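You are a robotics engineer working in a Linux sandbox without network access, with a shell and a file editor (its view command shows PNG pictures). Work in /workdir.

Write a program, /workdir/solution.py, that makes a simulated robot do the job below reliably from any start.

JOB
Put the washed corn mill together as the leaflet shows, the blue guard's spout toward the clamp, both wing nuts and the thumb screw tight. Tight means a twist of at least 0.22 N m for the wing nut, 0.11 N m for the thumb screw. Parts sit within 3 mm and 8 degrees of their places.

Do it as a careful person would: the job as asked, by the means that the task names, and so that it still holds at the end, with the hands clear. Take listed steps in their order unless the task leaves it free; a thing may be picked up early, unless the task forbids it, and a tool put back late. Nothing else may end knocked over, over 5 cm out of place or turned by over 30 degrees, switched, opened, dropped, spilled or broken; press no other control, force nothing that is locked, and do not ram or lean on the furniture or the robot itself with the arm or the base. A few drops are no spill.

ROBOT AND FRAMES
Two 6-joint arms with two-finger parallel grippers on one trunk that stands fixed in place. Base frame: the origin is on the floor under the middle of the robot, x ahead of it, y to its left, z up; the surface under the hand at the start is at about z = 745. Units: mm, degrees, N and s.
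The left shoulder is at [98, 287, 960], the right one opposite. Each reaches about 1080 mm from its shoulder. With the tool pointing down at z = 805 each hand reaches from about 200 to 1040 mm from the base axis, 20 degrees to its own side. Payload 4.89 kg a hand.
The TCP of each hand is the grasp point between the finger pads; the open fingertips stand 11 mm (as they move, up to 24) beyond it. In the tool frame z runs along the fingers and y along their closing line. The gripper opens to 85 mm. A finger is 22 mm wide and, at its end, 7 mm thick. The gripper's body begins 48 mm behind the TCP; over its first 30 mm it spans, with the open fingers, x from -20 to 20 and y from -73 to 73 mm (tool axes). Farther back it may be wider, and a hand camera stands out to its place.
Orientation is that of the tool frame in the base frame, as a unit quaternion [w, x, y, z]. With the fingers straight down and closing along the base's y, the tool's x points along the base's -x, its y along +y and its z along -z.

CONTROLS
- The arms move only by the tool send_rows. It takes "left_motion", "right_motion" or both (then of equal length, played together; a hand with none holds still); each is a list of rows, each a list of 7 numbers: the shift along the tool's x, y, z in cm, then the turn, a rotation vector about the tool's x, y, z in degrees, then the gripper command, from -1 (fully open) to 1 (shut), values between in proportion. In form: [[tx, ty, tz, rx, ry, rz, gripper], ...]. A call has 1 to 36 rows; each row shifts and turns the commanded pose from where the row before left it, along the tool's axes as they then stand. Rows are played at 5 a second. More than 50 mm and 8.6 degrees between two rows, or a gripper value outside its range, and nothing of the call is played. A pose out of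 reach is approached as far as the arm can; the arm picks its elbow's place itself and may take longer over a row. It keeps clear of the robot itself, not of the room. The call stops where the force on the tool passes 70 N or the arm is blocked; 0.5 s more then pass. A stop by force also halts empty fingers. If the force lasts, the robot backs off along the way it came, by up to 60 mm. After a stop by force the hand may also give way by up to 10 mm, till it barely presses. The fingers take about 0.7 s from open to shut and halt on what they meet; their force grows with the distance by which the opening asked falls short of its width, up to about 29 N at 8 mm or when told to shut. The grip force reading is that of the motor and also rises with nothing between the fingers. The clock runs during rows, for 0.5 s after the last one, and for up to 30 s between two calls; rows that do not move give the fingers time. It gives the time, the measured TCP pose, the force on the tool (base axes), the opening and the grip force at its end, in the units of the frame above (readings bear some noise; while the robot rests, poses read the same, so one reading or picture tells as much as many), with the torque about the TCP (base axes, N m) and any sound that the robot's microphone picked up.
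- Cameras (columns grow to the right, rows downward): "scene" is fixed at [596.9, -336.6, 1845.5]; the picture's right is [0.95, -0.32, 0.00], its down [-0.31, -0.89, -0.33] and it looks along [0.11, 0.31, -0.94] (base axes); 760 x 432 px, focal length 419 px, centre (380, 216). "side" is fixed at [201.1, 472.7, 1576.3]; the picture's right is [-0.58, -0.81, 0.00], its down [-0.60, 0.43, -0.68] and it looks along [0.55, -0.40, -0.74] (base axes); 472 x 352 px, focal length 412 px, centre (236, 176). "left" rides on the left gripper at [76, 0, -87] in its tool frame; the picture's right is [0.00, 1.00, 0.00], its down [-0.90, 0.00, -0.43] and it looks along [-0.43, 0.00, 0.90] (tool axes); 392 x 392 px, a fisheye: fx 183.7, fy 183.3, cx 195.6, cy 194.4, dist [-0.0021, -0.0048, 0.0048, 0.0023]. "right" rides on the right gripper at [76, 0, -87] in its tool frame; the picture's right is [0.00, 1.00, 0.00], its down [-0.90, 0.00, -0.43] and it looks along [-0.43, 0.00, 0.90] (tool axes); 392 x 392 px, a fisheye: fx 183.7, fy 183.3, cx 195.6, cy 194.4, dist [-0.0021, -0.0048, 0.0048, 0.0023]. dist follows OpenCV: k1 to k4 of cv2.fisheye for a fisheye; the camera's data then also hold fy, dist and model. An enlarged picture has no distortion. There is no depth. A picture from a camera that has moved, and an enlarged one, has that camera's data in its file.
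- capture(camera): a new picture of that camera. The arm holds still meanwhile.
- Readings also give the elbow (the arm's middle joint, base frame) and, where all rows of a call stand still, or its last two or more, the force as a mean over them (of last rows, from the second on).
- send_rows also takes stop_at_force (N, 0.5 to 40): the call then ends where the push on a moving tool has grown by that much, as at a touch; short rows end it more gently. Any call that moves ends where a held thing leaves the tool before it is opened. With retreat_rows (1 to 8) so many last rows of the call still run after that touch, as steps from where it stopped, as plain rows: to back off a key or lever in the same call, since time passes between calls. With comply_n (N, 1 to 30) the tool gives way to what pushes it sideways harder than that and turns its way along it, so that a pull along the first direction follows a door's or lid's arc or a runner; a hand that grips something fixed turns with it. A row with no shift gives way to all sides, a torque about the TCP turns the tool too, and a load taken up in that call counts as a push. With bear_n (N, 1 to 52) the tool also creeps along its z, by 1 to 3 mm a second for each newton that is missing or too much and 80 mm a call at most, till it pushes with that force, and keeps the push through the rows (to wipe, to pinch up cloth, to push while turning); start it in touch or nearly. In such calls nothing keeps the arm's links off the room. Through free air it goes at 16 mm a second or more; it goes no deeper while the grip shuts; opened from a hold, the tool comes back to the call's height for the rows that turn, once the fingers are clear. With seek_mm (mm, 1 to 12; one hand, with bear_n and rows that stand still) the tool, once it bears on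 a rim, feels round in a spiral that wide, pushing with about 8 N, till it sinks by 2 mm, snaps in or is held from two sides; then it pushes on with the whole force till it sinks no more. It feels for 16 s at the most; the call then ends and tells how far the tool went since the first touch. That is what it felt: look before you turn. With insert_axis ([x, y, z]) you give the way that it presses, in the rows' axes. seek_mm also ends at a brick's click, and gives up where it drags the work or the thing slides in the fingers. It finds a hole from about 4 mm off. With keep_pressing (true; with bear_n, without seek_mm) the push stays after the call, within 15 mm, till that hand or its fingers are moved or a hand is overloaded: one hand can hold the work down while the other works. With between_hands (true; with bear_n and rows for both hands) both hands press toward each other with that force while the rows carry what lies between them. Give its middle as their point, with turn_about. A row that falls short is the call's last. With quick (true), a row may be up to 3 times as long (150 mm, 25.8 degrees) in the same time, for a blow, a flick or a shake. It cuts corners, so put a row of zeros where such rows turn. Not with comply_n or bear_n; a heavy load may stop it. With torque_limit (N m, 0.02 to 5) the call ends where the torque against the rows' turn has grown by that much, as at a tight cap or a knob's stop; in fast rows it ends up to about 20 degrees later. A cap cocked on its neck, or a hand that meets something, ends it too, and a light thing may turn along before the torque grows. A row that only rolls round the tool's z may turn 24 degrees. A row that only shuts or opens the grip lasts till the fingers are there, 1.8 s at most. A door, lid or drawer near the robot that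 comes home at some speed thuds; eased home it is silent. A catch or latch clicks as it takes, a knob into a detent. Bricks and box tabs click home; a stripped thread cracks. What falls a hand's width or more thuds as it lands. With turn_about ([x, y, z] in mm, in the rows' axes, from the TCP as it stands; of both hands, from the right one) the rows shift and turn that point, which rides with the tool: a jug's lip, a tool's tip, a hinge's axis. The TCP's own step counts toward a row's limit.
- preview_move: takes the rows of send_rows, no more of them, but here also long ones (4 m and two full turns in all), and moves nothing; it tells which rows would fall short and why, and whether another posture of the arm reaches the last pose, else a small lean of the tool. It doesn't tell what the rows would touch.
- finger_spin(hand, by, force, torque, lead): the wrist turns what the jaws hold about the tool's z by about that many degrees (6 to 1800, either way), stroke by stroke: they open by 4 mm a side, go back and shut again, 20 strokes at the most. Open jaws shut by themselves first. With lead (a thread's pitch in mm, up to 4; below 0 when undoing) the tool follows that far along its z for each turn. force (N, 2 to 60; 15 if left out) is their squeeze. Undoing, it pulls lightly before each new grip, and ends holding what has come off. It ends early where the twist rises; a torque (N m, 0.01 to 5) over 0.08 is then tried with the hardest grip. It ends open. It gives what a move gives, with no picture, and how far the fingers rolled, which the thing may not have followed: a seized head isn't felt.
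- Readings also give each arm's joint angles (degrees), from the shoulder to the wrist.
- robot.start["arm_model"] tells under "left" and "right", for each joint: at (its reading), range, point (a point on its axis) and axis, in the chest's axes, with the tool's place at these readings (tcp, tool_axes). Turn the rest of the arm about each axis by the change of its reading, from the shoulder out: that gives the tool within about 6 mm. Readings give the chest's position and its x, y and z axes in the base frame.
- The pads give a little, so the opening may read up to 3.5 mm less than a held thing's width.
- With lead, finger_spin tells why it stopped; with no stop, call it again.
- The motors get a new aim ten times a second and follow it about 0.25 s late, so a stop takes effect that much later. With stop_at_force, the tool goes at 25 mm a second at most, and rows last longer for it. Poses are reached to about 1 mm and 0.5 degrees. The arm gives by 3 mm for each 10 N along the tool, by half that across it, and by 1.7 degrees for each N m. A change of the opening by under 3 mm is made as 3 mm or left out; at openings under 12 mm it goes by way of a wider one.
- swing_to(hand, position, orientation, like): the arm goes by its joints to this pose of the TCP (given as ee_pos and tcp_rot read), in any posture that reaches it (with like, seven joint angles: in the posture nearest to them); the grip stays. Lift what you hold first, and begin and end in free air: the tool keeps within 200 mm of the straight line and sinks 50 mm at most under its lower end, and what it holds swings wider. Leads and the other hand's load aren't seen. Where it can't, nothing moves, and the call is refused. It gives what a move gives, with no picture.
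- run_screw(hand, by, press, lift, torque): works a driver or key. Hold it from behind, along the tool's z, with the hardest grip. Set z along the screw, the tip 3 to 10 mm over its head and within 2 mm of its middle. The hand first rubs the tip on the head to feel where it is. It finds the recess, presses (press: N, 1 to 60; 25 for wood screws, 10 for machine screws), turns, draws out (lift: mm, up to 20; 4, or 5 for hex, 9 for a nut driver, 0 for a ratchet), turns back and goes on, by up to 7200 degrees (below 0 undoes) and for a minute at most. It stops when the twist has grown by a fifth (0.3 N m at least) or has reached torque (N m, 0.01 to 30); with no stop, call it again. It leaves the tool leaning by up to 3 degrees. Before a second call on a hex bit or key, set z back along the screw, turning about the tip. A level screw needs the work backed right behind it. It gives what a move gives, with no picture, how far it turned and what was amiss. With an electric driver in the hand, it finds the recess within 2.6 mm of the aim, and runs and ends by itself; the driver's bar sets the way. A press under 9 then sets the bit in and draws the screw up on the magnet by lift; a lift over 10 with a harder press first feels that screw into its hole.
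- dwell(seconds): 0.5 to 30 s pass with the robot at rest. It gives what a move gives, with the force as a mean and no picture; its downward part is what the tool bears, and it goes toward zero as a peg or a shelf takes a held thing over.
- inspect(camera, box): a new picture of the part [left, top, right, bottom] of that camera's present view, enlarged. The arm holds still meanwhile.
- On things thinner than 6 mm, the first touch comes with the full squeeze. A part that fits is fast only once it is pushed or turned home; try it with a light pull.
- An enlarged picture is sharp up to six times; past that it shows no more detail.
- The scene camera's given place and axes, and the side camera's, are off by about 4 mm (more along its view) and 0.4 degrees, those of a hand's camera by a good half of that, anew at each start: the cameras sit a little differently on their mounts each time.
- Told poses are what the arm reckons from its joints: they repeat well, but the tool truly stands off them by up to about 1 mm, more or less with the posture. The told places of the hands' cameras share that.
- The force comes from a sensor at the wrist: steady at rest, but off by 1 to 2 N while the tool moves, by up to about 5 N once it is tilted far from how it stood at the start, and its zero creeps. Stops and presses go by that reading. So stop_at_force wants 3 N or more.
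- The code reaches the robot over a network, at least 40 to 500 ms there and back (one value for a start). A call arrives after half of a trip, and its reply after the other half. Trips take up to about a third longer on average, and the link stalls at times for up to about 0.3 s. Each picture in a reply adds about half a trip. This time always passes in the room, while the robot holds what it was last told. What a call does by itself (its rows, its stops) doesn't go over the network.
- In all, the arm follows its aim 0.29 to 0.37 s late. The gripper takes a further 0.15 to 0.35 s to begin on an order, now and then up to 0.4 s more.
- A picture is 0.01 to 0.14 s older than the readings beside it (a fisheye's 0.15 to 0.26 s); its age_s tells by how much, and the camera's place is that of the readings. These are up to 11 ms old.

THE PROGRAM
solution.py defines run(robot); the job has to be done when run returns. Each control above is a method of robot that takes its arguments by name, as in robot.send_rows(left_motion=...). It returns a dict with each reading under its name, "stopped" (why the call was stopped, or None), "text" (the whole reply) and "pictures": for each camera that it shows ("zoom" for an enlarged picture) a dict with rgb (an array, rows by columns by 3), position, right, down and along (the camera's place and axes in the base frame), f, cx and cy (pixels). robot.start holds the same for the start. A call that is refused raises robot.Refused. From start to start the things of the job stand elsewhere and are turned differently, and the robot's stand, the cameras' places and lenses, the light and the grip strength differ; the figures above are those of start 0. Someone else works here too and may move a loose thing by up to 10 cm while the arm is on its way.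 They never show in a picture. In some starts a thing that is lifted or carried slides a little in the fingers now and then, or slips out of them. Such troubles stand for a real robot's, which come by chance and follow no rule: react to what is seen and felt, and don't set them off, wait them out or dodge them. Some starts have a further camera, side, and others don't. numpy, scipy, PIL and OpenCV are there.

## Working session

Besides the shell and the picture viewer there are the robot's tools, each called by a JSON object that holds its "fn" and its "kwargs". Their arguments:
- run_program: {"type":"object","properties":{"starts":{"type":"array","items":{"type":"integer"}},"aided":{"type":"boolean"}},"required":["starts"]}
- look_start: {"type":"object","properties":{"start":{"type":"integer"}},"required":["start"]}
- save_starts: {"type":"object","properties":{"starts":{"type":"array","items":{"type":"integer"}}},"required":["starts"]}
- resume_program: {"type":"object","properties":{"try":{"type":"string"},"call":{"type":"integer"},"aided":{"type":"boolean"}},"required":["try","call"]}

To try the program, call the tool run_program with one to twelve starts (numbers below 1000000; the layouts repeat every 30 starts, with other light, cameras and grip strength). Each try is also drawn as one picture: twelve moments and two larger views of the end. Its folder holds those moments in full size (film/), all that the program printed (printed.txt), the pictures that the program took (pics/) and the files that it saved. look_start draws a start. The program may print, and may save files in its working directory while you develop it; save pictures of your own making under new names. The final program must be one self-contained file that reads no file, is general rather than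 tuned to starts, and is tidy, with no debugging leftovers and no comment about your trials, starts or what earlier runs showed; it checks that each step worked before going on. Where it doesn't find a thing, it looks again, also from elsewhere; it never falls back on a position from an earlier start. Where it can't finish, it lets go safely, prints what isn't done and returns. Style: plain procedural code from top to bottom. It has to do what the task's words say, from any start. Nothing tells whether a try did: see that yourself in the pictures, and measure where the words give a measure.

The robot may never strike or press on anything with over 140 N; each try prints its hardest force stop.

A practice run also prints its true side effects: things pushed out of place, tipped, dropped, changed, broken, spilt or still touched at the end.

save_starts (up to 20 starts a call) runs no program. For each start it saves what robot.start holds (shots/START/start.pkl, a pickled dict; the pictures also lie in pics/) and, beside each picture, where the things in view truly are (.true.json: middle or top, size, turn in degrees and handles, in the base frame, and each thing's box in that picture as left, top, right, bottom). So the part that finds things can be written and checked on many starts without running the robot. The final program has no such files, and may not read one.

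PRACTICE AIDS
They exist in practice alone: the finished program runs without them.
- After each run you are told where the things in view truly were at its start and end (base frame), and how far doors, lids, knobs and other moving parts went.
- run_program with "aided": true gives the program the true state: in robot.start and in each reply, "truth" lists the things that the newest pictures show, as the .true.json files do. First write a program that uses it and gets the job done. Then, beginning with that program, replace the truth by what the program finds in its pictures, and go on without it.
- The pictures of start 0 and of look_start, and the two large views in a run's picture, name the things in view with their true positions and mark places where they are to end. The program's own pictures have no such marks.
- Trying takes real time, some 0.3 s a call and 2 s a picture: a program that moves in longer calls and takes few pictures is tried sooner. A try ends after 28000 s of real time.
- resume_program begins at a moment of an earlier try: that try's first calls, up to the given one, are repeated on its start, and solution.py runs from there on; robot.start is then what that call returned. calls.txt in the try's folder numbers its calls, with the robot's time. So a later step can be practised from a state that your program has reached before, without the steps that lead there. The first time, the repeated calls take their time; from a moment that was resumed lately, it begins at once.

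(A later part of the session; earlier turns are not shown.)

```bash
cd /workdir && cat src/68_body.py src/70_steps.py src/75_threads.py src/80_run.py
```

```text
# ---------------------------------------------------------------- standing the body where it can be worked on

HOPPER_ROOM = skin_of([box(60, 190, -50, 50, 10, 220)], 20)


def reach_over(hand, points):
    """Joint slack of a hand that points straight down at points."""
    return slack(hand, pose(points) @ turn(Z, heading(points - shoulder(hand))) @ DOWN)


def least_gap(tree, poses, points):
    return tree.query(carry(poses, points), distance_upper_bound=100)[0].min(-1).clip(0, 100)


def workable(poses, spare):
    """Which poses of the body let the hands turn its nuts and screw, and leave room for the hopper."""
    feet = carry(inv(STATE["bench"]) @ poses, [(0, 0, 0), (-86, 30, 0), (-86, -30, 0), (-135, 0, 0)])
    good = np.all(np.abs(feet[..., :2]) < MAT_HALF - [[22], [-2], [-2], [-4]] - spare / 2, (1, 2))
    for hand, spots in (("left", [(0, y, z) for y in STUDS for z in (140, 200)]),
                        ("right", [(0, 0, 240), (110, 0, 70)])):
        good &= reach_over(hand, carry(poses, spots)).min(1) > spare
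    fixed = KDTree(obstacles(STATE["things"]))
    good[good] = least_gap(fixed, poses[good], HOPPER_ROOM) > 14 + spare / 2
    return good


def whole_mill():
    """The body with all that is fitted to it, as one thing."""
    body, fitted = named("body"), [thing for thing in STATE["things"] if thing["seat"] is not None]
    clouds = {key: np.concatenate([body["model"][key], *[carry(t["seat"], t["model"][key]) for t in fitted]])
              for key in ("hull", "rough")}
    return dict(body, pieces=[body, *fitted], model=dict(body["model"], **clouds))


def place_mill(T):
    """Notes a new pose of the body, and of all that is fitted to it."""
    named("body")["pose"] = T
    for thing in STATE["things"]:
        if thing["seat"] is not None:
            thing["pose"] = T @ thing["seat"]


def locate_mill():
    body = named("body")
    locate(body, nearer_hand(middle_of(body)))
    place_mill(body["pose"])


def plan_mill(mill, parts):
    """A short clear way, as low as may be, to a workable pose away from some points: the plan, and the height."""
    x, y, yaw = np.mgrid[-120:61:15, -200:201:20, 0:360:15].reshape(3, -1)
    goals = STATE["bench"] @ pose(np.c_[x, y, 0 * x]) @ turn(Z, yaw)
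    goals = goals[workable(goals, 14)]
    others, points = KDTree(obstacles(pieces_of(mill))), thin(mill["model"]["rough"], 12)
    beside = least_gap(KDTree(parts * [1, 1, 0]), shift(z=-STATE["bench"][2, 3]) @ goals, thin(points * [1, 1, 0], 12))
    marks = [(0, 0, 0), (-140, 0, 0)]
    far = np.linalg.norm(carry(goals, marks) - carry(mill["pose"], marks), axis=-1).sum(1)
    gaps = least_gap(others, goals, points)
    costs = far / 200 + 30 / (gaps + 1) + 90 / (beside + 5) + (carry(inv(STATE["bench"]), goals[:, :3, 3])[:, 0] / 120) ** 2
    order = np.argsort(costs)
    order = order[gaps[order] > 12]
    needed = min(least_gap(others, mill["pose"], points) - 2, 12)
    for height in (0, 25, 50, 100):
        ways = ((k, np.array(straight(mill["pose"], goals[k], 12))) for k in order[:400])
        clear = list(islice((k for k, way in ways if least_gap(others, shift(z=height) @ way, points).min() > needed), 12))
        plan = plan_move(mill, goals[clear], costs[clear], 12 * Z, slant=20) if clear else None
        if plan is not None:
            return plan, height
    return None, 0


def shift_mill(parts):
    """Moves the mill, just off the mat, to a better place away from the points parts; tells whether there is one."""
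    body = named("body")
    plan, height = plan_mill(whole_mill(), parts)
    trace("plan", body, plan)
    if plan is not None:
        hand = plan["hand"]
        if pick(body, plan, (height + 10) * Z):
            goal = plan["goal"] @ inv(body["grip"])
            if glide(hand, shift(z=height + 10) @ goal, 20) and body["hand"]:
                glide(hand, goal, 8)
            let_go(hand, plan["wide_there"])
        place_mill(body["pose"])
        locate_mill()
    return plan is not None


def stand_mill(spare):
    """Shifts the mill if it stands out of reach or with its socket blocked."""
    body = named("body")
    for _ in range(5):
        if workable(body["pose"][None], spare)[0] or not shift_mill(obstacles([body, *STATE["furniture"]])):
            return


def make_room(thing):
    """Frees a thing that can't be pinched where it lies: the mill is drawn away, or the thing is pushed."""
    own = placed(thing, "rough")
    beside = cdist(own[:, :2], placed(whole_mill(), "rough")[:, :2]).min() < 40
    if not (beside and own[:, 2].min() < STATE["bench"][2, 3] + 8 and shift_mill(own)):
        nudge(thing)
# ---------------------------------------------------------------- fitting a part

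# Tries for a part that lands on a rim: mm along the line of sight, across it, and round the part's edge.
PROBES = [(0, 0, 0), (-1.5, 0, 0), (1.5, 0, 0), (0, 0, 1.5), (0, 0, -1.5), (-0.5, 1.4, 0), (-0.5, -1.4, 0), (-3, 0, 0),
          (3, 0, 0), (1, 1.4, 0), (1, -1.4, 0), (0, 0, 4), (0, 0, -4), (-4.5, 0, 0), (4.5, 0, 0)]
PLAIN = 0.42  # the share of its edges that shows a part among those of the mill


def seat_of(step):
    return named(step["mate"])["pose"] @ step["seat"]


def pivoted(thing, grip):
    """Whether a held thing has turned much in the fingers since it had this grip."""
    return angle(thing["grip"][:3, :3].T, grip[:3, :3].T)[2 * (thing["fold"] == 24):].max() > 8


def bring(thing, step):
    """Brings a part to just before its seat; gives the plan, or None."""
    def onward(part, hands):
        fits = dict(thing, fold=24) if thing["name"] in THREADS else thing
        way = (step["lead"] - step["drop"] + 12) * seat_of(step)[:3, 2]
        return plan_move(part, alike(fits, seat_of(step) @ shift(z=step["drop"])), 0, way, hands)

    for _ in range(3):
        plan = fetch(thing, onward)
        grip, plan["variant"] = thing["grip"], inv(seat_of(step) @ shift(z=step["drop"])) @ plan["goal"]
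        if not travel(plan["hand"], seat_of(step) @ shift(z=step["lead"] + 12) @ plan["variant"] @ inv(grip)):
            return None
        if in_hand(thing) and not pivoted(thing, grip):
            return plan
    return None


def insert(thing, step, plan, seat):
    """Slides a held part onto its seat, feeling for the way in; tells whether it got there."""
    hand, grip, clear = plan["hand"], thing["grip"], shift(z=step["lead"] + 3)
    along = unit(carry(inv(seat), (tool_of(hand) @ STATE["lens"][hand])[:3, 3]) * [1, 1, 0])
    keyed = thing["fold"] < 24 and thing["name"] not in THREADS
    for k, (ahead, aside, around) in enumerate(p for p in PROBES if keyed or not p[2]):
        if k % 4 == 1 and (not in_hand(thing) or pivoted(thing, grip)):
            return False
        place = seat @ pose(ahead * along + aside * np.cross(Z, along))
        hold = turn(Z, np.degrees(around / thing["model"]["radius"])) @ plan["variant"] @ inv(thing["grip"])
        if not glide(hand, place @ clear @ hold):
            return False
        trim(hand)
        glide(hand, place @ shift(z=step["drop"] or -1.5) @ hold, 1.6, stop_at_force=step["push"])
        height = carry(inv(seat) @ thing["pose"] @ inv(plan["variant"]), (0, 0, 0))[2]
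        trace("probe", hand, k, height)
        if not thing["hand"] or height < max(step["drop"] + 3, step["guided"]):
            return bool(thing["hand"])
        glide(hand, pose((step["lead"] + 3 - height) * seat[:3, 2]) @ STATE["aim"][hand], 10)
    return False


def seated(thing, seat, hand):
    """Looks how a part has come to lie; tells whether that is on its seat, a pose in the body's frame."""
    body, middle = named("body"), thing["model"]["middle"]
    thing.update(pose=body["pose"] @ seat, seat=None)
    part = patch(thing, (0, 0, 112), 28) if thing["name"] == "auger" else dict(thing, pieces=[thing])
    views = look_at(hand, part, 2, tool_of(hand), spare=55)
    if len(views) < 2:
        return False
    T = refine(body["model"], body["pose"], covered(views, body), CLOSING_IN, SLIDING)
    length, share = agreement(body["model"], T, covered(views, body))
    trace("mill", body, T, length, share)
    if length > 150 and share > PLAIN:
        place_mill(T)
    seat, hidden = body["pose"] @ seat, covered(views, part)
    starts = [seat @ shift(z=z) @ turn(Z, a) for z in range(0, 43, 3) for a in range(-36, 49, 12)]
    starts.sort(key=lambda T: -agreement(part["model"], T, hidden, 1.0)[0])
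    fits = [track(dict(part, pose=T), views) for T in (seat, twirl(part, seat, views), *starts[:2])]
    if max(share for _, share in fits) < PLAIN:
        fits += [track(dict(part, pose=seat @ shift(z=z) @ about(middle, turn(axis, 20))), views, off=8)
                 for z in (6, 20) for axis in (X, Y, -X, -Y)]
    T, share = max(fits, key=lambda result: result[1])
    trace("check", part, views, T, share, inv(seat) @ T)
    if share < PLAIN:
        search(thing)
        return False
    thing["pose"], off = T, inv(seat) @ T
    if (abs(off[2, 3]) > 2.8 or np.linalg.norm(off[:2, 3]) > 3.5 or tilt_of(off) > 7.5
            or thing["fold"] == 1 and abs(heading(off[:3, 0])) > 5):
        return False
    thing["seat"] = inv(body["pose"]) @ seat @ turn(Z, heading(off[:3, 0]))
    place_mill(body["pose"])
    return True


def press_hopper(hand):
    """Pushes the hopper's rim with the sides of the fingers till its shoulder meets the socket."""
    body = named("body")["pose"]
    poses = body @ shift(150, 0, 50) @ turn(Z, [0, 180]) @ DOWN @ shift(z=-finger_tip(70))
    before = poses[np.argmax(slack(hand, poses))]
    set_fingers(hand, 70)
    if travel(hand, shift(z=60) @ before):
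        if glide(hand, before, 5, stop_at_force=6):
            glide(hand, pose(-12.5 * body[:3, 0]) @ before, 0.8, stop_at_force=13)
            glide(hand, before, 2)
        glide(hand, shift(z=60) @ STATE["aim"][hand])


def fit(thing, step):
    """Puts a part on its seat, and makes sure that it is there."""
    blind = False
    for _ in range(6):
        plan = bring(thing, step)
        mate = patch(named(step["mate"]), step["focus"], step["radius"])
        aimed_well = plan is not None and (sight(plan["hand"], mate, step["radius"] > 25) or blind)
        if aimed_well and thing["hand"] and insert(thing, step, plan, mate["pose"] @ step["seat"]):
            let_go(plan["hand"], plan["wide_there"])
            if thing["name"] == "hopper":
                press_hopper(plan["hand"])
        elif thing["hand"]:
            set_down(thing)
            locate_mill()
            blind = plan is not None and not aimed_well
            continue
        elif np.linalg.norm((middle_of(thing) - seat_of(step)[:3, 3])[:2]) > 70:
            continue
        seat = inv(named("body")["pose"]) @ seat_of(step) @ (UPRIGHT if plan is None else plan["variant"])
        if seated(thing, seat, nearer_hand(middle_of(thing)) if plan is None else plan["hand"]):
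            return
    raise RuntimeError(f"the {thing['name']} would not go on")
# ---------------------------------------------------------------- tightening


def roll(hand, degrees, step, sink=0.0, **options):
    """Turns the tool about its axis while it sinks along it."""
    share = np.linspace(0, 1, int(abs(degrees) / step) + 2)[1:]
    return play(hand, list(STATE["aim"][hand] @ turn(Z, degrees * share) @ pose(sink * share[:, None] * Z)), **options)


def twist_of(hand):
    return STATE["now"][hand + "_wrist_torque"][2]


def run_down(hand, thread, strokes):
    """Turns what stands between the fingers by half turns; tells whether it came tight.

    It is pressed lightly at first, and turned slowly near the end, in small steps once it resists."""
    level, idle = STATE["aim"][hand][2, 3], [twist_of(hand)]
    for stroke in range(strokes + 6):
        set_fingers(hand, 0)
        if abs(opening_of(hand) - thread["width"]) > 3.5:
            trace("missed", opening_of(hand))
            return False
        twists, wary = [0], 0
        for _ in range(50):
            left = joints(hand, STATE["aim"][hand])[5] + 90
            if left < (-60 if wary > 0 else 1):
                break
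            if wary > 0:
                free = roll(hand, 3, 4)
            elif stroke < strokes - 4:
                free = roll(hand, left, 23, PITCH / 2 + 1, torque_limit=0.15)
            else:
                free = roll(hand, left, 6, PITCH / 2, torque_limit=0.13)
            twists.append(twist_of(hand) - np.median(idle))
            wary = 4 if not free or twists[-1] > 0.09 else wary - 1
            if min(twists[-2:]) > thread["twist"]:
                trace("tight", stroke, strokes, np.array(twists), np.median(idle))
                return True
        trace("stroke", hand, stroke, twists)
        set_fingers(hand, thread["wide"])
        roll(hand, -180, 23, STATE["aim"][hand][2, 3] - level)
        idle.append(twist_of(hand))
    return False


def tighten(thing, home):
    """Takes a nut or screw from above and runs it down to its home, a pose in the body's frame."""
    thread = THREADS[thing["name"]]
    rise = (inv(named("body")["pose"] @ home) @ thing["pose"])[2, 3]

    def grasp_poses():
        height = (named("body")["pose"] @ home)[2, 3] + thread["tips"] + finger_tip(thread["width"])
        return shift(*thing["pose"][:2, 3], height) @ turn(Z, heading(thing["pose"][:3, 0]) + np.array([0, 180])) @ DOWN

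    hand = max(HANDS, key=lambda hand: reach_over(hand, grasp_poses()[0, :3, 3] + BACK_OFF * Z))
    k = np.argmin(np.abs(joints(hand, grasp_poses())[:, 5] - 20))
    set_fingers(hand, thread["wide"])
    tight = False
    if travel(hand, shift(z=BACK_OFF) @ grasp_poses()[k]):
        if centre(hand, thing) and glide(hand, grasp_poses()[k], 5, stop_at_force=8):
            tight = run_down(hand, thread, max(int(2 * rise / PITCH), 0))
        let_go(hand, thread["wide"])
    else:
        locate_mill()
    yaw = heading((inv(named("body")["pose"]) @ tool_of(hand))[:3, 0])
    return seated(thing, home @ turn(Z, yaw), hand) and tight


def fasten(thing, step):
    """Puts a nut or screw on its thread and makes it tight."""
    for attempt in range(4):
        home = inv(named("body")["pose"]) @ seat_of(step)
        home = shift(*home[:2, 3], THREADS[thing["name"]]["home"])
        if attempt == 0 or np.linalg.norm((middle_of(thing) - seat_of(step)[:3, 3])[:2]) > 5:
            fit(thing, step)
        if tighten(thing, home):
            return
    raise RuntimeError(f"the {thing['name']} would not come tight")
# ---------------------------------------------------------------- the job


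def begin(robot):
    start = robot.start
    STATE.clear()
    STATE.update(robot=robot, now=start, pads={}, parked=set(), grip=dict.fromkeys(HANDS, -1.0),
                 mount=dict.fromkeys([*HANDS, "scene"], np.eye(4)), fisheye=start["pictures"])
    STATE["mat colour"] = {}
    STATE["aim"] = {hand: tool_of(hand) for hand in HANDS}
    STATE["lens"] = {hand: inv(tool_of(hand)) @ make_view(start["pictures"][hand], hand)["told"] for hand in HANDS}
    STATE["things"] = [{**kind, "name": name, "pose": None, "hand": None, "seat": None, "not at": [], "tried": []}
                       for name, kind in KINDS.items() for _ in range(2 if name in PAIRS else 1)]
    ahead = shift(850, 0, TABLE_TOP + MAT_THICK)
    furnish(ahead, ahead @ shift(250), TALLEST)


def do_step(step):
    stand_mill(6 if step is STEPS[0] else 0)
    thing = next(t for t in STATE["things"] if t["name"] == step["part"] and t["seat"] is None)
    if thing["name"] in THREADS:
        fasten(thing, step)
    else:
        fit(thing, step)


def stand_clear():
    """Sets down whatever is still held, and takes both hands off the bench."""
    for hand in HANDS:
        if held_by(hand):
            set_down(held_by(hand))
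    for hand in HANDS:
        if held_by(hand) is None:
            park(hand)


def run(robot):
    begin(robot)
    steps = list(STEPS)
    try:
        survey()
        while steps:
            do_step(steps[0])
            print("Fitted:", steps.pop(0)["part"])
    except (RuntimeError, robot.Refused) as trouble:
        print(f"Stopped: {trouble}. Not done:", ", ".join(step["part"] for step in steps))
    stand_clear()
```

```bash
cd /workdir && cat tools/lg.sh; tools/lg.sh 040_start17 09 10 | cut -c1-230 | head -90
```

```text
#!/bin/bash
# lg.sh RUN from to
sed -n "/CHECKPOINT $2/,/CHECKPOINT ${3:-zz}/p" /workdir/runs/$1*/log.txt | sed 's/  */ /g; s/\[ /[/g; s/ \]/]/g; s/the commanded pose is now the measured one//' | cut -c1-210
CHECKPOINT 09 call 374 t 647.9
 655.8 locate yoke [976.95 168.73 762.57] yaw -177.6 tilt 95.1 moved [0.28 -0.05 0.2] [0. -0.2 0.3] share 0.66 2 snap 69
 655.8 plan yoke left pick [1013.31 196.43 776.83] yaw -57.1 tilt 137.2 place [816.61 142.03 805.27] yaw 167.2 tilt 105.4 wide 36 36 cost 16.3
 660.8 centre yoke moved [-0.21 -0.13 0.02] [0. 0. 0.] share 0.65 1 snap 71
 665.2 shut off [0.66 -0.29 -0.44] want 13.6 [1013.5, 196.3, 777.6] F [4.0, -0.5, 2.4] M [0.22, 0.58, -0.39] open 14.1 | 
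 665.2 held [-0.62 0.35 -0.] [-0.68 -0.05 -1.04] shown [-0.91 0.23 1.86] [0.02 0.57 0.35] 0.62
 666.6 slid [0.27 -0.32 -0.93] [-0.16 -0.61 0.47] 0.69 True
 666.6 plan yoke left pick [1013.5 196.3 806.7] yaw -57.3 tilt 137.1 place [815.58 142.22 805.21] yaw 166.4 tilt 104.4 wide 85 36 cost 12.5
 679.3 plan yoke None
 686.6 locate yoke [814.95 139.21 753.08] yaw 107.8 tilt 6.9 moved [4.76 -2.19 -2.98] [-2.9 -9.7 167.2] share 0.09 2 snap 74
 698.7 locate yoke [819.5 168.08 766.01] yaw -80.2 tilt 89.6 moved [0.33 -0.12 -0.54] [0.2 0.2 -0.1] share 0.62 2 snap 76
 698.7 plan yoke left pick [827.66 125.26 781.59] yaw -169.2 tilt 179.6 place [810.91 135.96 804.3] yaw -150.0 tilt 112.0 wide 36 36 cost 11.1
 704.8 centre yoke moved [-0.07 0.36 0.02] [0. 0. 0.] share 0.57 1 snap 78
 709.1 shut off [0.13 -0.21 -1.19] want 13.6 [827.5, 125.4, 782.8] F [0.2, -0.2, 1.0] M [0.11, 0.21, -0.01] open 14.1 | 
 709.1 held [-0.17 0.04 0.] [0.1 0.02 -0.2] shown [0.25 -0.06 -1.47] [-0.29 -1.68 0.2] 0.58
 710.5 plan yoke left pick [827.4 125.5 811.8] yaw -169.2 tilt 179.4 place [810.08 136.69 804.79] yaw -150.1 tilt 112.1 wide 85 36 cost 8.8
 721.9 plan yoke None
 730.2 locate yoke [812.24 143.05 753.19] yaw 60.4 tilt 0.0 moved [2.91 4.91 -0.76] [0. 0. 120.3] share 0.06 2 snap 80
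 742.2 locate yoke [774.45 197.4 763.73] yaw -65.9 tilt 86.3 moved [0.18 -0.11 -0.55] [0.1 0.6 -0.1] share 0.61 2 snap 82
 742.2 plan yoke left pick [807.12 170.04 781.81] yaw -130.7 tilt 175.9 place [810.91 135.96 804.3] yaw -150.0 tilt 112.0 wide 36 36 cost 11.3
 749.5 centre yoke moved [-0.4 -0.09 -0.06] [0. 0. 0.] share 0.57 1 snap 84
 754.1 shut off [-0.43 0.65 -0.11] want 13.6 [806.5, 170.7, 781.8] F [0.8, -1.0, 0.4] M [0.11, 0.15, -0.04] open 14.1 | 
 754.1 held [-0.54 -0.27 0.] [0.63 -0. 0.22] shown [0.19 -0.08 -1.29] [0.03 -1.33 0.19] 0.57
 755.5 plan yoke left pick [806.4 170.6 811.2] yaw -130.4 tilt 175.5 place [810.92 135.9 804.16] yaw -149.9 tilt 112.6 wide 85 36 cost 8.7
 767.3 plan yoke None
 776.0 locate yoke [804.72 137.58 756.65] yaw -35.7 tilt 3.5 moved [-3.61 -0.75 2.13] [-1. 3.4 24.2] share 0.08 2 snap 86
 787.7 locate yoke [810.71 188.23 763.37] yaw -64.3 tilt 86.5 moved [0.08 -0.76 -0.24] [-0.8 0.3 -0.1] share 0.63 2 snap 88
 787.7 plan yoke left pick [847.21 166.06 781.25] yaw -122.2 tilt 175.9 place [810.91 135.96 804.3] yaw -150.0 tilt 112.0 wide 36 36 cost 11.3
 795.0 centre yoke moved [0.34 0.56 0.12] [0. 0. 0.] share 0.61 1 snap 90
 799.4 shut off [0.19 0.73 2.15] want 13.6 [846.9, 166.7, 779.2] F [1.0, -0.2, 1.1] M [0.05, 0.11, -0.02] open 14.1 | 
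 799.4 held [0.12 -0.13 0.] [0.73 0.01 -0.17] shown [0.06 0.02 -0.8] [-0.05 -1.38 0.18] 0.61
 800.8 plan yoke left pick [847.3 166.5 816.] yaw -122.3 tilt 175.7 place [811.9 133.99 803.43] yaw -150.1 tilt 112.7 wide 85 36 cost 8.7
 812.2 plan yoke None
 820.7 locate yoke [806.91 143.19 753.03] yaw 89.7 tilt 0.0 moved [-1.86 4.14 -0.87] [0. 0. 149.6] share 0.05 2 snap 92
 832.9 locate yoke [774.59 196.8 763.73] yaw -67.5 tilt 86.2 moved [0.08 -0.13 0.03] [-0.3 0.8 -0.1] share 0.62 2 snap 94
 832.9 plan yoke left pick [808.04 170.46 781.89] yaw 50.9 tilt 175.6 place [810.91 135.96 804.3] yaw 30.0 tilt 112.0 wide 36 36 cost 12.0
 841.0 centre yoke moved [0.3 0.08 -0.06] [0. 0. 0.] share 0.57 1 snap 96
 845.3 shut off [0.16 -0.18 -0.29] want 13.6 [808.3, 170.8, 782.1] F [0.8, -0.7, -0.1] M [0.14, 0.18, 0.01] open 14.1 | 
 845.3 held [0.46 0.32 -0.] [0.14 0.02 -0.] shown [-0.17 0.14 1.59] [-0.59 2.27 0.27] 0.56
 846.7 slid [-0.13 -0.22 -0.94] [-0. -0.64 -0.04] 0.67 True
 846.7 plan yoke left pick [807.7 170.9 811.4] yaw 51.0 tilt 175.5 place [810.84 135.33 803.94] yaw 30.6 tilt 111.9 wide 85 36 cost 9.3
 859.0 plan yoke None
 869.2 locate yoke [809.5 137.04 757.28] yaw 58.5 tilt 0.0 moved [-0.3 -0.93 2.77] [0. 0. 118.7] share 0.04 2 snap 99
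 882.9 locate yoke [778.25 192.19 764.29] yaw -66.5 tilt 87.4 moved [-0.21 0.39 -0.86] [1.3 2.3 -0.1] share 0.63 2 snap 101
 882.9 plan yoke left pick [811.13 164.54 781.53] yaw -130.6 tilt 177.1 place [810.91 135.96 804.3] yaw -150.0 tilt 112.0 wide 36 36 cost 11.2
 888.9 centre yoke moved [0.25 0.05 0.03] [0. 0. 0.] share 0.60 1 snap 103
 893.2 shut off [0.02 0.34 -0.05] want 13.6 [811.1, 164.8, 781.6] F [1.1, -0.1, 0.4] M [0.05, 0.15, 0.03] open 14.1 | 
 893.2 held [0.39 -0.27 0.] [0.14 0.03 0.3] shown [0.1 -0.02 -0.57] [0.05 -0.56 0.03] 0.61
 894.6 plan yoke left pick [811. 164.7 811.3] yaw -130.3 tilt 176.9 place [811.26 136.29 804.08] yaw -149.9 tilt 112.1 wide 85 36 cost 8.8
 905.9 plan yoke None
 914.4 locate yoke [807.69 138.87 751.1] yaw 92.9 tilt 9.2 moved [-3.44 -3.35 -3.58] [-0.3 -12.6 152.2] share 0.06 2 snap 105
 926.5 locate yoke [776.51 193.36 763.66] yaw -66.1 tilt 86.3 moved [-0.17 0.09 0.03] [0.1 1. -0.1] share 0.62 2 snap 107
 926.5 plan yoke left pick [807.59 163.95 781.33] yaw -127.9 tilt 166.4 place [814.5 137.52 804.1] yaw 164.0 tilt 111.2 wide 36 36 cost 12.8
 934.7 centre yoke moved [0.29 -0.22 -0.01] [0. 0. 0.] share 0.61 1 snap 109
 939.0 shut off [0.07 0.07 0.62] want 13.6 [807.9, 163.8, 780.7] F [0.0, -0.4, 0.0] M [0.03, 0.03, 0.02] open 14.1 | 
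 939.0 held [-0.41 -0.04 0.] [0.86 -0.04 -0.09] shown [0.23 -0.08 -0.26] [0.24 0.52 -0.29] 0.63
 940.4 plan yoke left pick [807.6 163.9 810.7] yaw -127.8 tilt 166.7 place [813.76 136.8 803.89] yaw 163.9 tilt 112.1 wide 85 36 cost 9.6
 953.7 plan yoke None
 960.4 locate yoke [821.36 136.48 754.39] yaw -115.4 tilt 0.0 moved [2.22 -1.71 -0.02] [0. 0. 4.8] share 0.05 2 snap 111
 970.7 locate yoke [815.17 185.54 765.46] yaw -40.8 tilt 89.9 moved [0.65 1.24 -1.89] [1. -0.5 0.1] share 0.59 2 snap 113
 970.7 plan yoke left pick [798.52 145.17 780.8] yaw 157.7 tilt 179.7 place [810.91 135.96 804.3] yaw -150.0 tilt 112.0 wide 36 36 cost 11.2
 976.5 centre yoke moved [0.5 -0.29 0.12] [0. 0. 0.] share 0.60 1 snap 115
 981.1 shut off [0.57 0.55 -0.29] want 13.6 [798.7, 145.6, 781.2] F [-0.8, 0.0, 0.9] M [0.01, 0.12, 0.0] open 14.1 | 
 981.1 held [0.34 -0.05 0.] [0.63 -0.04 0.2] shown [0.31 -0.11 -0.49] [0.37 0.39 -0.2] 0.56
 982.5 plan yoke left pick [799.3 145.3 810.1] yaw 158.0 tilt 179.8 place [810.76 135.92 804.43] yaw -149.9 tilt 112.6 wide 85 36 cost 8.9
 994.6 plan yoke None
1003.1 locate yoke [807.78 146.97 754.5] yaw -61.6 tilt 3.5 moved [0.28 6.85 0.58] [0.4 3.5 -1.6] share 0.08 2 snap 117
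1015.2 locate yoke [795.68 162.42 754.52] yaw 120.3 tilt 0.0 moved [0.17 -0.2 0.05] [0. 0. -0.1] share 0.67 2 snap 119
1015.2 plan yoke left pick [795.71 162.36 816.1] yaw -149.7 tilt 180.0 place [710.04 -132.14 931.42] yaw -134.7 tilt 180.0 wide 45 45 cost 1.5
1020.8 centre yoke moved [0.2 0.38 0.07] [0. 0. 0.] share 0.74 1 snap 121
 1025.7 shut off [0.4 0.54 -0.03] want 23.4 [795.3, 163.0, 816.2] F [0.0, -1.1, 1.2] M [0.14, 0.05, 0.0] open 24.9 | 
1025.7 held [-0.39 -0.05 0.] [0.36 -0.02 -0.1] shown [0.25 -0.01 -0.48] [-0.05 0.09 0.] 0.70
1033.8 centre body moved [0.24 -0.56 0.04] [0. 0. -0.1] share 0.62 1 snap 123
 1041.3 probe 0 height -0.4 [710.3, -133.7, 931.1] F [0.7, 0.0, 1.5] M [0.01, 0.07, 0.0] open 24.9 | 
1051.2 mill [-0.09 0.46 0.] [0. 0. -0.1] 2204 0.58
1051.2 check yoke off [-0.95 1.04 -0.47] yaw -0.0 tilt 0.0 share 0.69 2 snap 124
1051.2 FITTED 9 yoke
CHECKPOINT 10 call 618 t 1056.6
```

```bash
cd /workdir && tools/lg.sh 040_start17 12 13 | grep -v stroke | head -50; echo; tools/lg.sh 039_start15 13 14 | grep -v stroke | head -50
```

```text
CHECKPOINT 12 call 680 t 1145.4
1156.7 locate wing nut [876.32 235.58 757.42] yaw 155.5 tilt 30.1 moved [3.1 2.98 2.47] [-19.4 -23.4 27.8] share 0.05 2 snap 140
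1167.9 locate wing nut [910.44 242.22 753.41] yaw -161.3 tilt 90.6 moved [0.24 -0.34 -0.36] [-0.4 -3.9 2.4] share 0.59 2 snap 142
1167.9 plan wing nut None
1172.9 locate wing nut [909.75 241.89 754.09] yaw -161.2 tilt 90.3 moved [-0.69 -0.32 0.74] [0.4 -0.1 0.] share 0.66 2 snap 144
1172.9 plan wing nut None
1172.9 nudge wing nut [45.9 26.5 0.]
1196.5 locate wing nut [949.93 256.2 754.44] yaw -161.5 tilt 83.4 moved [1.73 -8.1 1.6] [5.8 4.5 -2.8] share 0.18 2 snap 146
1207.5 locate wing nut [939.08 254.89 754.12] yaw 152.1 tilt 90.7 moved [0.32 0.98 -0.63] [3.8 -3.8 3.] share 0.63 2 snap 148
1207.5 plan wing nut None
1207.5 nudge wing nut [53. 0. 0.]
1229.6 locate wing nut [975.94 246.81 748.8] yaw 175.3 tilt 75.4 moved [-9.66 -7.7 -2.26] [25.2 19.9 10.5] share 0.14 2 snap 150
1241.0 locate wing nut [968.55 243.87 753.56] yaw 98.1 tilt 89.6 moved [0.43 -0.8 0.24] [0.7 0.8 0.3] share 0.63 2 snap 152
1241.0 plan wing nut None
1241.0 nudge wing nut [53. 0. 0.]
1262.8 locate wing nut [1012.47 249.63 758.57] yaw 89.0 tilt 121.7 moved [-2.52 4.16 -0.49] [-20.7 30.6 -3.5] share 0.67 2 snap 154
1262.8 plan wing nut left pick [1022.46 249.47 771.07] yaw 178.9 tilt 151.7 place [854.74 170.26 779.54] yaw -120.0 tilt 152.0 wide 62 62 cost 75.8
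1267.5 centre wing nut moved [0.14 -0.55 0.08] [0. 0. 0.] share 0.65 1 snap 156
 1272.6 shut off [0.9 0.37 0.82] want 39.6 [1022.2, 249.3, 770.0] F [1.9, -0.1, 2.2] M [0.01, 0.15, 0.03] open 39.3 | 
1272.6 held [-0.13 0.19 -0.] [-0.8 0. -1.27] shown [1.51 0.17 -1.82] [-1.04 1.72 0.1] 0.79
1274.0 plan wing nut left pick [1022.1 249.2 798.9] yaw 178.8 tilt 151.9 place [794.53 69.52 778.33] yaw 118.5 tilt 152.0 wide 85 62 cost 33.7
1284.4 plan wing nut None
1298.6 locate wing nut [790.36 78.76 766.73] yaw 28.2 tilt 122.0 moved [-0.03 1.12 -0.17] [-0.1 0.4 -2.] share 0.69 2 snap 158
1298.6 plan wing nut right pick [798.78 63.34 779.76] yaw -62.1 tilt 148.0 place [667.18 -205.97 899.51] yaw 93.6 tilt 90.0 wide 62 62 cost 9.9
1302.3 centre wing nut moved [-0.27 -0.04 0.07] [0. 0. 0.] share 0.71 1 snap 160
 1307.2 shut off [0.17 -0.62 0.5] want 39.6 [799.0, 63.7, 779.3] F [-2.7, -0.6, 3.1] M [0.1, -0.31, -0.18] open 39.3 | 
1307.2 held [-0.72 -0.06 0.] [1.06 -0. -0.66] shown [1.39 -0.08 -1.83] [0.2 -0.09 0.23] 0.72
1316.0 centre body moved [-0.22 -1.09 -0.36] [0. 0. 0.] share 0.73 1 snap 162
 1321.3 probe 0 height 5.2 [666.0, -205.8, 905.2] F [-3.3, -2.7, 2.6] M [-0.38, -0.24, -0.64] open 39.3 | 
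 1325.8 probe 1 height -0.4 [665.3, -205.8, 899.7] F [-2.6, 0.3, 5.7] M [-0.18, -0.18, -0.6] open 39.3 | 
1336.5 mill [-0.27 -0.41 0.] [0. 0. -0.1] 262 0.35
1336.5 check wing nut off [0.59 -0.85 -2.22] yaw -0.8 tilt 0.0 share 0.61 2 snap 163
1343.0 centre wing nut moved [-0.93 0.72 -0.09] [0. 0. 0.] share 0.69 1 snap 165
 call 842 STOPPED stopped in row 13 (right hand): the torque grew by the amount asked; 
 call 853 STOPPED stopped in row 3 (right hand): the torque grew by the amount asked; 
1485.0 tight 12 13 [0. -0.04 0.15 0.16 0.18 0.12 0.11 0.06 -0.01 0. -0.08 -0.03 0.18 0.22 0.24 0.24 0.32 0.38 0.42] -0.03
1493.2 mill [-0.43 -0.32 -0.] [0. 0. -0.3] 755 0.47
1493.2 check wing nut off [0.11 -0.32 -0.14] yaw 27.9 tilt 0.0 share 0.68 2 snap 166
1493.2 FITTED 12 wing nut
CHECKPOINT 13 call 869 t 1497.9

CHECKPOINT 13 call 722 t 1212.5
1221.1 locate wing nut [840.26 406.61 757.34] yaw -178.5 tilt 122.2 moved [-0.23 0.44 -1.5] [-2.7 -1. -1.1] share 0.66 2 snap 139
1221.1 plan wing nut left pick [839.88 420.08 769.68] yaw 91.5 tilt 177.8 place [830.69 319.13 778.92] yaw 180.0 tilt 178.0 wide 62 62 cost 70.1
1231.2 centre wing nut moved [-0.19 -0.62 0.14] [0. 0. 0.] share 0.75 1 snap 141
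 1235.7 shut off [0.5 0.32 1.71] want 39.6 [840.0, 419.9, 768.1] F [-0.4, 0.6, 2.9] M [-0.08, -0.02, 0.02] open 39.2 | 
1235.7 held [-0.3 -0.13 0.] [-4.55 0.01 -3.42] shown [0.84 0.47 -0.99] [10.09 -0.1 6.69] 0.72
1236.9 slid [-0.96 -0.11 1.21] [-0. 0.2 0.] 0.79 True
1236.9 plan wing nut left pick [839.4 419.9 797.2] yaw 91.3 tilt 177.6 place [828.9 201.09 778.26] yaw 176.6 tilt 175.0 wide 85 62 cost 68.5
1248.0 plan wing nut None
1253.7 locate wing nut [848.19 202.06 762.78] yaw 91.0 tilt 90.4 moved [2.51 2.52 1.12] [155. 8.8 45.2] share 0.66 2 snap 144
1253.7 plan wing nut None
1258.7 locate wing nut [848.41 201.95 762.72] yaw 91.4 tilt 91.5 moved [0.22 -0.27 -0.24] [0.9 -1. 0.5] share 0.57 2 snap 146
1258.7 plan wing nut None
1258.7 nudge wing nut [53. 0. 0.]
1280.2 locate wing nut [892.13 203.69 762.63] yaw 94.6 tilt 89.8 moved [-1.25 1.23 0.2] [-0.1 1.6 2.6] share 0.62 2 snap 148
1280.2 plan wing nut None
1280.2 nudge wing nut [53. 0. 0.]
1302.8 locate wing nut [935.01 203.99 762.5] yaw 93.0 tilt 90.8 moved [-2.14 0.53 -0.31] [-0.5 -1. -1.3] share 0.64 2 snap 150
1302.8 plan wing nut None
1302.8 nudge wing nut [0. 53. 0.]
1320.9 locate wing nut [937.09 253.08 763.18] yaw 103.1 tilt 78.8 moved [2.62 2. 2.84] [28.7 16.6 8.9] share 0.12 2 snap 152
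1330.7 locate wing nut [942.33 238.84 762.12] yaw -144.8 tilt 90.2 moved [0.02 -0.19 0.09] [3. 2.4 -1.7] share 0.60 2 snap 154
1330.7 plan wing nut None
1330.7 nudge wing nut [-26.5 45.9 0.]
1353.7 locate wing nut [914.13 280.78 767.39] yaw -149.8 tilt 121.8 moved [-4.11 2.14 -0.14] [-15.8 -33.2 0.5] share 0.67 2 snap 156
1353.7 plan wing nut left pick [900.44 304.59 774.91] yaw -60.4 tilt 118.2 place [725.06 -82.79 909.84] yaw 164.3 tilt 120.0 wide 62 62 cost 10.3
1362.2 centre wing nut moved [-0.14 -0.01 -0.02] [0. 0. 0.] share 0.68 1 snap 158
 1366.8 shut off [-0.48 0.5 0.56] want 39.6 [900.0, 304.1, 774.2] F [1.6, 1.3, 0.0] M [-0.15, 0.14, -0.25] open 39.2 | 
1366.8 held [0.04 -0.53 0.] [0.69 -0.02 -0.62] shown [-0.91 0.28 1.5] [0.51 -0.89 1.37] 0.76
1375.1 centre body moved [-0.05 -0.15 -0.02] [0. 0. 0.] share 0.47 1 snap 160
 1379.1 probe 0 height -0.2 [725.6, -82.7, 909.8] F [1.5, 0.9, 2.7] M [-0.08, 0.19, -0.04] open 39.2 | 
1387.0 mill [1. 0.7 0.] [0. 0. -0.1] 551 0.56
1387.0 check wing nut off [-0.37 -0.18 -0.69] yaw 0.4 tilt 0.0 share 0.60 2 snap 161
1401.4 centre wing nut moved [0.51 -0.42 -0.05] [0. 0. 0.] share 0.73 1 snap 163
 call 873 STOPPED stopped in row 6 (right hand): the torque grew by the amount asked; 
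 call 884 STOPPED stopped in row 3 (right hand): the torque grew by the amount asked; 
1533.4 tight 12 13 [0. -0.04 0.12 0.14 0.19 0.13 0.12 0.06 0.02 0. -0.07 0.03 0.22 0.23 0.23 0.29 0.36 0.37] -0.02
1540.1 mill [0.14 -0.8 -0.] [0. 0. 0.6] 559 0.54
1540.1 check wing nut off [0.29 -0.06 0.96] yaw 26.8 tilt 0.0 share 0.55 2 snap 164
1540.1 FITTED 13 wing nut
CHECKPOINT 14 call 899 t 1544.1
```

```bash
cd /workdir && tools/lg.sh 040_start3 06 07 | head -50; echo; tools/lg.sh 040_start3 15 | head -50
```

```text
CHECKPOINT 06 call 308 t 673.5
 681.0 locate cup [950.63 -212.34 754.6] yaw 55.7 tilt 0.0 moved [0.62 0.01 1.78] [0. 0. 7.1] share 0.59 2 snap 53
 681.0 plan cup right pick [951.08 -217.82 780.55] yaw 94.5 tilt 165.0 place [779.07 -5.41 912.81] yaw 117.0 tilt 165.0 wide 47 47 cost 3.8
 685.6 centre cup moved [-0.3 0.46 -0.04] [0. 0. 0.] share 0.67 1 snap 55
 692.0 shut off [0.21 0.35 0.89] want 25.0 [951.1, -216.9, 779.7] F [0.6, 0.6, 2.1] M [-0.07, -0.03, 0.0] open 24.8 | 
 692.0 held [-0.38 -0.22 0.] [0.8 0.01 -2.58] shown [-1.52 -0.06 1.39] [3.28 -5.83 -8.44] 0.68
 698.5 slid [1.81 0.22 -1.73] [-0. 5.06 0.02] 0.76 True
 701.5 centre auger moved [0.25 0.1 0.] [0. 0. 0.] share 0.71 1 snap 58
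 708.4 probe 0 height 3.4 [778.4, -3.5, 913.7] F [0.0, 0.6, -1.4] M [-0.02, 0.01, -0.01] open 24.8 | 
 715.0 probe 1 height 7.4 [779.5, -6.8, 917.8] F [-0.5, 0.8, -0.8] M [-0.08, -0.08, -0.02] open 24.8 | 
 721.2 probe 2 height 3.1 [777.2, -2.8, 913.4] F [-0.1, 1.0, 0.0] M [-0.13, -0.05, -0.01] open 24.8 | 
 727.7 probe 3 height 3.4 [777.8, -4.9, 913.7] F [0.5, 1.1, 0.4] M [-0.11, 0.05, 0.01] open 24.8 | 
 734.1 probe 4 height 3.3 [779.5, -4.3, 913.7] F [0.3, 0.5, -0.3] M [-0.02, 0.06, 0.01] open 24.8 | 
 740.7 probe 5 height 6.9 [780.9, -7.0, 917.2] F [0.1, 1.3, 0.1] M [-0.18, 0.03, 0.0] open 24.8 | 
 747.2 probe 6 height 3.1 [777.0, -1.8, 913.5] F [0.9, 0.7, 0.5] M [-0.11, 0.1, 0.02] open 24.8 | 
 753.7 probe 7 height 3.1 [777.1, -4.0, 913.4] F [0.0, 1.0, -0.6] M [-0.07, -0.06, -0.01] open 24.8 | 
 760.1 probe 8 height 3.1 [779.0, -2.7, 913.4] F [0.6, 1.1, -0.7] M [-0.13, 0.1, 0.01] open 24.8 | 
 766.7 probe 9 height 6.7 [780.2, -9.2, 917.0] F [-0.4, 0.5, 0.0] M [-0.07, -0.06, -0.02] open 24.8 | 
 773.1 probe 10 height 2.8 [777.2, -0.1, 913.1] F [0.3, 0.9, -0.1] M [-0.15, 0.02, 0.0] open 24.8 | 
 781.9 mill [0.26 0.46 -0.] [0. 0. 0.3] 889 0.54
 781.9 check cup off [1.02 0.38 0.47] yaw -37.7 tilt 0.0 share 0.77 2 snap 59
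 781.9 FITTED 6 cup
CHECKPOINT 07 call 380 t 786.2

CHECKPOINT 15 call 856 t 1792.5
1801.6 locate hopper [779.56 -231.26 796.5] yaw -0.0 tilt 91.2 moved [0.66 -0.03 -0.38] [1. 0.8 0.2] share 0.62 2 snap 130
1801.6 plan hopper right pick [779.69 -268.38 808.12] yaw -90.0 tilt 178.8 place [709.13 15.09 819.] yaw 164.4 tilt 161.3 wide 58 58 cost 3.3
1806.9 centre hopper moved [-0.3 0.32 0.06] [0. 0. 0.] share 0.62 1 snap 132
 1813.4 shut off [-0.17 0.19 -0.02] want 35.8 [779.2, -267.9, 808.2] F [-0.3, 1.0, 0.9] M [-0.12, -0.04, -0.01] open 35.6 | 
1813.4 held [0.83 0.06 0.] [-6.2 0. 0.03] shown [-0.16 0.06 0.91] [2.3 0.2 0.05] 0.70
1822.5 slid [1.27 -0.3 -0.76] [0.04 -4.48 0.02] 0.68 True
1825.9 centre body moved [0.32 0.2 0.2] [0. 0. -0.8] share 0.85 1 snap 135
 1833.3 probe 0 height 23.2 [690.6, 22.7, 818.2] F [-0.6, 0.5, -0.3] M [-0.12, -0.06, -0.01] open 35.6 | 
 1840.0 probe 1 height 25.8 [688.3, 24.1, 815.8] F [-0.3, 0.9, -0.8] M [-0.09, 0.02, 0.0] open 35.6 | 
 1848.7 probe 2 height 4.1 [708.8, 17.1, 819.3] F [-0.6, 0.2, -0.1] M [-0.02, -0.05, 0.01] open 35.6 | 
 1855.1 probe 3 height 25.6 [688.9, 25.3, 816.9] F [0.3, 0.1, -0.9] M [-0.02, 0.05, 0.0] open 35.6 | 
 1861.2 probe 4 height 24.1 [689.5, 22.2, 817.4] F [-0.1, -0.3, 1.4] M [-0.04, 0.02, 0.01] open 35.6 | 
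 1868.0 probe 5 height 25.9 [688.3, 24.3, 814.4] F [-0.3, 0.7, -0.6] M [-0.05, 0.02, 0.01] open 35.6 | 
 1876.7 probe 6 height 3.2 [709.7, 16.8, 820.1] F [-1.7, 0.3, -1.7] M [-0.05, -0.13, -0.04] open 35.6 | 
 1883.5 probe 7 height 22.0 [691.9, 22.8, 819.0] F [0.0, 0.2, -0.5] M [-0.08, 0.04, 0.01] open 35.6 | 
 1890.1 probe 8 height 19.8 [693.7, 21.2, 818.8] F [1.2, -0.4, -0.3] M [0.0, 0.12, 0.02] open 35.6 | 
 1897.0 probe 9 height 25.9 [688.3, 24.4, 813.0] F [-0.3, 0.2, -0.5] M [-0.01, 0.0, 0.01] open 35.6 | 
 1903.7 probe 10 height 22.2 [691.4, 21.8, 820.9] F [-1.2, 0.5, -4.5] M [-0.05, 0.13, 0.0] open 35.6 | 
1904.8 plan hopper right pick [686.9 22.7 822.3] yaw 164.4 tilt 166.6 place [873.26 -175.83 784.47] yaw 120.0 tilt 157.5 wide 85 58 cost 9.5
1918.9 plan hopper None
1927.8 locate body [777.16 -0.29 753.02] yaw 164.4 tilt 0.0 moved [0.18 0.03 -0.72] [0. 0. 0.] share 0.48 2 snap 136
1937.7 locate hopper [890.14 -199.21 765.56] yaw -152.7 tilt 72.7 moved [4.17 3.05 -2.18] [-1.9 3. -2.] share 0.68 2 snap 138
1937.7 plan hopper right pick [875.8 -171.03 786.79] yaw 117.0 tilt 162.7 place [710.93 20.92 818.53] yaw 164.4 tilt 166.1 wide 58 58 cost 3.1
1944.0 centre hopper moved [0.19 -0.32 0.02] [0. 0. 0.] share 0.70 1 snap 140
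 1950.3 shut off [-0.42 0.03 -0.02] want 35.8 [876.2, -171.7, 786.7] F [1.0, 1.3, -0.2] M [-0.19, 0.08, 0.05] open 35.6 | 
1950.3 held [1.04 -0.36 0.] [-9.09 0.09 0.06] shown [-0.1 0.27 -0.33] [-0.13 0.54 0.27] 0.73
1962.0 centre body moved [0.73 0.24 0.45] [0. 0. -0.8] share 0.79 1 snap 142
 1969.5 probe 0 height 22.1 [690.2, 21.3, 818.9] F [-0.1, -0.2, -0.9] M [0.03, -0.03, 0.0] open 35.6 | 
 1976.5 probe 1 height 22.9 [689.4, 21.5, 817.8] F [-1.2, -0.2, 2.8] M [-0.03, -0.08, 0.0] open 35.6 | 
 1985.2 probe 2 height 2.2 [709.2, 15.6, 818.7] F [0.1, 0.0, 0.0] M [-0.05, 0.02, 0.01] open 35.6 | 
2010.2 mill [0.19 -0.11 0.] [0. 0. 0.2] 802 0.55
2010.2 check hopper off [-1.02 2.44 1.03] yaw -2.0 tilt 4.3 share 0.79 2 snap 143
2010.2 FITTED 15 hopper
```

```bash
cd /workdir && for d in runs/03[5-9]_* runs/040_*; do [ -f $d/log.txt ] || continue; echo -n "$(basename $d) lvl: "; grep " mount " $d/log.txt | sed 's/  */ /g' | awk -F'[][]' '{split($6,a," "); printf "%s ", a[3]}'; echo -n " | "; sed -n '/CHECKPOINT 15/,$p' $d/log.txt | grep " probe " | awk '{printf "%s:%s ", $3,$5}'; echo -n " | "; sed -n '/CHECKPOINT 15/,$p' $d/log.txt | grep -E " (held|slid) " | sed 's/  */ /g; s/\[ /[/g' | awk -F'[][]' '{printf "[%s|%s] ", $2,$4}'; echo; done
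```

```text
035_start0 lvl: 753.54 753.79  | 0:0.2  | [-0.21 -0.2 0. |0.6 0. -0.01] 
035_start1 lvl: 753.16 754.93  | 0:1.6  | [0.42 -0.07 0. |-0.5 -0. 0.11] 
035_start2 lvl: 753.88 753.69  |  | 
035_start4 lvl: 755.19 754.28  |  | 
036_start10 lvl:  |  | 
036_start11 lvl: 754.64 752.98  |  | 
036_start13 lvl:  |  | 
036_start15 lvl: 753.78 754.03  |  | 
036_start17 lvl: 753.77 754.32  |  | 
036_start19 lvl:  |  | 
036_start2 lvl:  |  | 
036_start4 lvl:  |  | 
036_start5 lvl:  |  | 
036_start6 lvl:  |  | 
036_start7 lvl: 753.82 753.75  |  | 
036_start8 lvl: 754.06 754.14  |  | 
037_start2 lvl: 753.96 753.79  |  | 
037_start4 lvl: 754.64 754.25  | 0:2.1  | [-0.14 0.68 0. |-5.81 -0.04 -0.2 ] 
037_start5 lvl: 753.91 753.74  | 0:0.4  | [1.07 0.11 0. |-0.7 0. 0.12] 
037_start6 lvl: 754.35 753.69  |  | 
037_start7 lvl: 754.05 753.77  |  | 
038_start10 lvl: 753.9 753.73  | 0:1.4  | [0.53 0.19 -0. |0.9 0. 0.08] 
038_start2 lvl: 753.97 753.76  | 0:0.8  | [0.46 -0.16 -0. |4. 0. 0.02] 
038_start6 lvl: 754.28 753.74  | 0:21.2 1:21.0 2:22.8 3:0.5  | [0.23 -0.32 0. |-12.31 -0.07 -0.09] 
038_start7 lvl: 754.12 753.92  | 0:1.5  | [0.21 0.19 0. |2. -0.01 -0.15] [0.96 0.12 0.2 |-0.02 -2.06 -0.01] 
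038_start8 lvl: 753.98 754.36  | 0:22.3 1:22.2 2:25.6 3:0.7  | [0.61 0.03 0. |2.1 -0.01 0.05] 
038_start9 lvl: 753.23 754.02  | 0:0.3  | [-0.31 -0.03 0. |-0.5 -0.01 -0.2 ] 
039_start11 lvl: 754.91 753.49  | 0:1.3  | [0.09 0.9 -0. |2. -0.01 -0.05] 
039_start12 lvl: 754.09 754.6  | 0:22.4 1:26.3 2:0.7  | [0.54 0.04 -0. |0.5 -0. -0.01] 
039_start13 lvl: 753.78 753.7  | 0:1.1  | [0.18 -0.09 0. |1.7 0. -0.13] 
039_start14 lvl: 753.78 753.63  | 0:18.5 1:22.7 2:0.4  | [0.35 0.16 -0. |0.09 -0. -0.4 ] 
039_start15 lvl: 753.72 754.25  | 0:20.1 1:2.3  | [0.02 0.03 0. |-11.2 -0.07 -0.2 ] [0.98 0.07 0.23|0.02 -2.39 -0.01] 
039_start16 lvl: 753.98 752.74  | 0:4.4 1:23.4 2:4.7 3:22.8 4:22.7 5:26.0 6:9.2 7:4.4 8:14.2 9:25.5 10:23.1 0:0.0  | [-0.22 0.05 0. |-9.21 0.03 -0.24] [2.67 0.16 1.37|0.02 -3.62 -0.04] [-0.04 0.12 0.76|-0.02 -1.51 0. ] [-0.04 0.55 -0. |2.38 -0.01 -0.1 ] 
040_start0 lvl: 753.35 753.77  | 0:22.0 1:24.2 2:20.8 3:23.6 4:22.0 5:25.8 6:17.1 7:23.2 8:1.2  | [1.43 0.06 0. |0.3 -0. 0.09] 
040_start1 lvl: 753.21 754.97  | 0:0.6  | [-0.05 -0.29 -0. |2.3 0.01 0.11] 
040_start17 lvl: 753.33 754.06  | 0:1.6  | [0.74 0.04 0. |-0.4 0. 0.11] 
040_start18 lvl: 753.48 753.48  | 0:0.6  | [1.55 0. -0. |9.2 -0.03 -0.07] 
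040_start19 lvl: 754.44 752.79  | 0:-1.3  | [1.67 -0.16 -0. |-3.31 0.01 0.08] [|] [11.82 -0.31 -0. |2.67 -0.02 0.45] [-0.14 -0.23 -0. |-10.85 0.01 -0.07] 
040_start3 lvl: 753.5 753.46  | 0:23.2 1:25.8 2:4.1 3:25.6 4:24.1 5:25.9 6:3.2 7:22.0 8:19.8 9:25.9 10:22.2 0:22.1 1:22.9 2:2.2  | [0.83 0.06 0. |-6.2 0. 0.03] [1.27 -0.3 -0.76|0.04 -4.48 0.02] [1.04 -0.36 0. |-9.09 0.09 0.06] 
```

```bash
cd /workdir && cat tools/probes.py; ./py tools/probes.py 2>&1 | tail -30
```

```text
import sys,glob,re,collections
D=collections.defaultdict(list)
for d in sorted(sum([glob.glob('/workdir/runs/%s*'%a) for a in sys.argv[1:]],[])):
    try: L=open(d+'/log.txt').read().split('\n')
    except OSError: continue
    last=None
    for l in L:
        if l.startswith('CHECKPOINT'): cp=l.split()[1]
        m=re.search(r'probe (\d+)',l)
        if m: last=m[1]
        if ' check ' in l and last is not None: D[cp].append(last);last=None
for k in sorted(D): print(k,*D[k])
```

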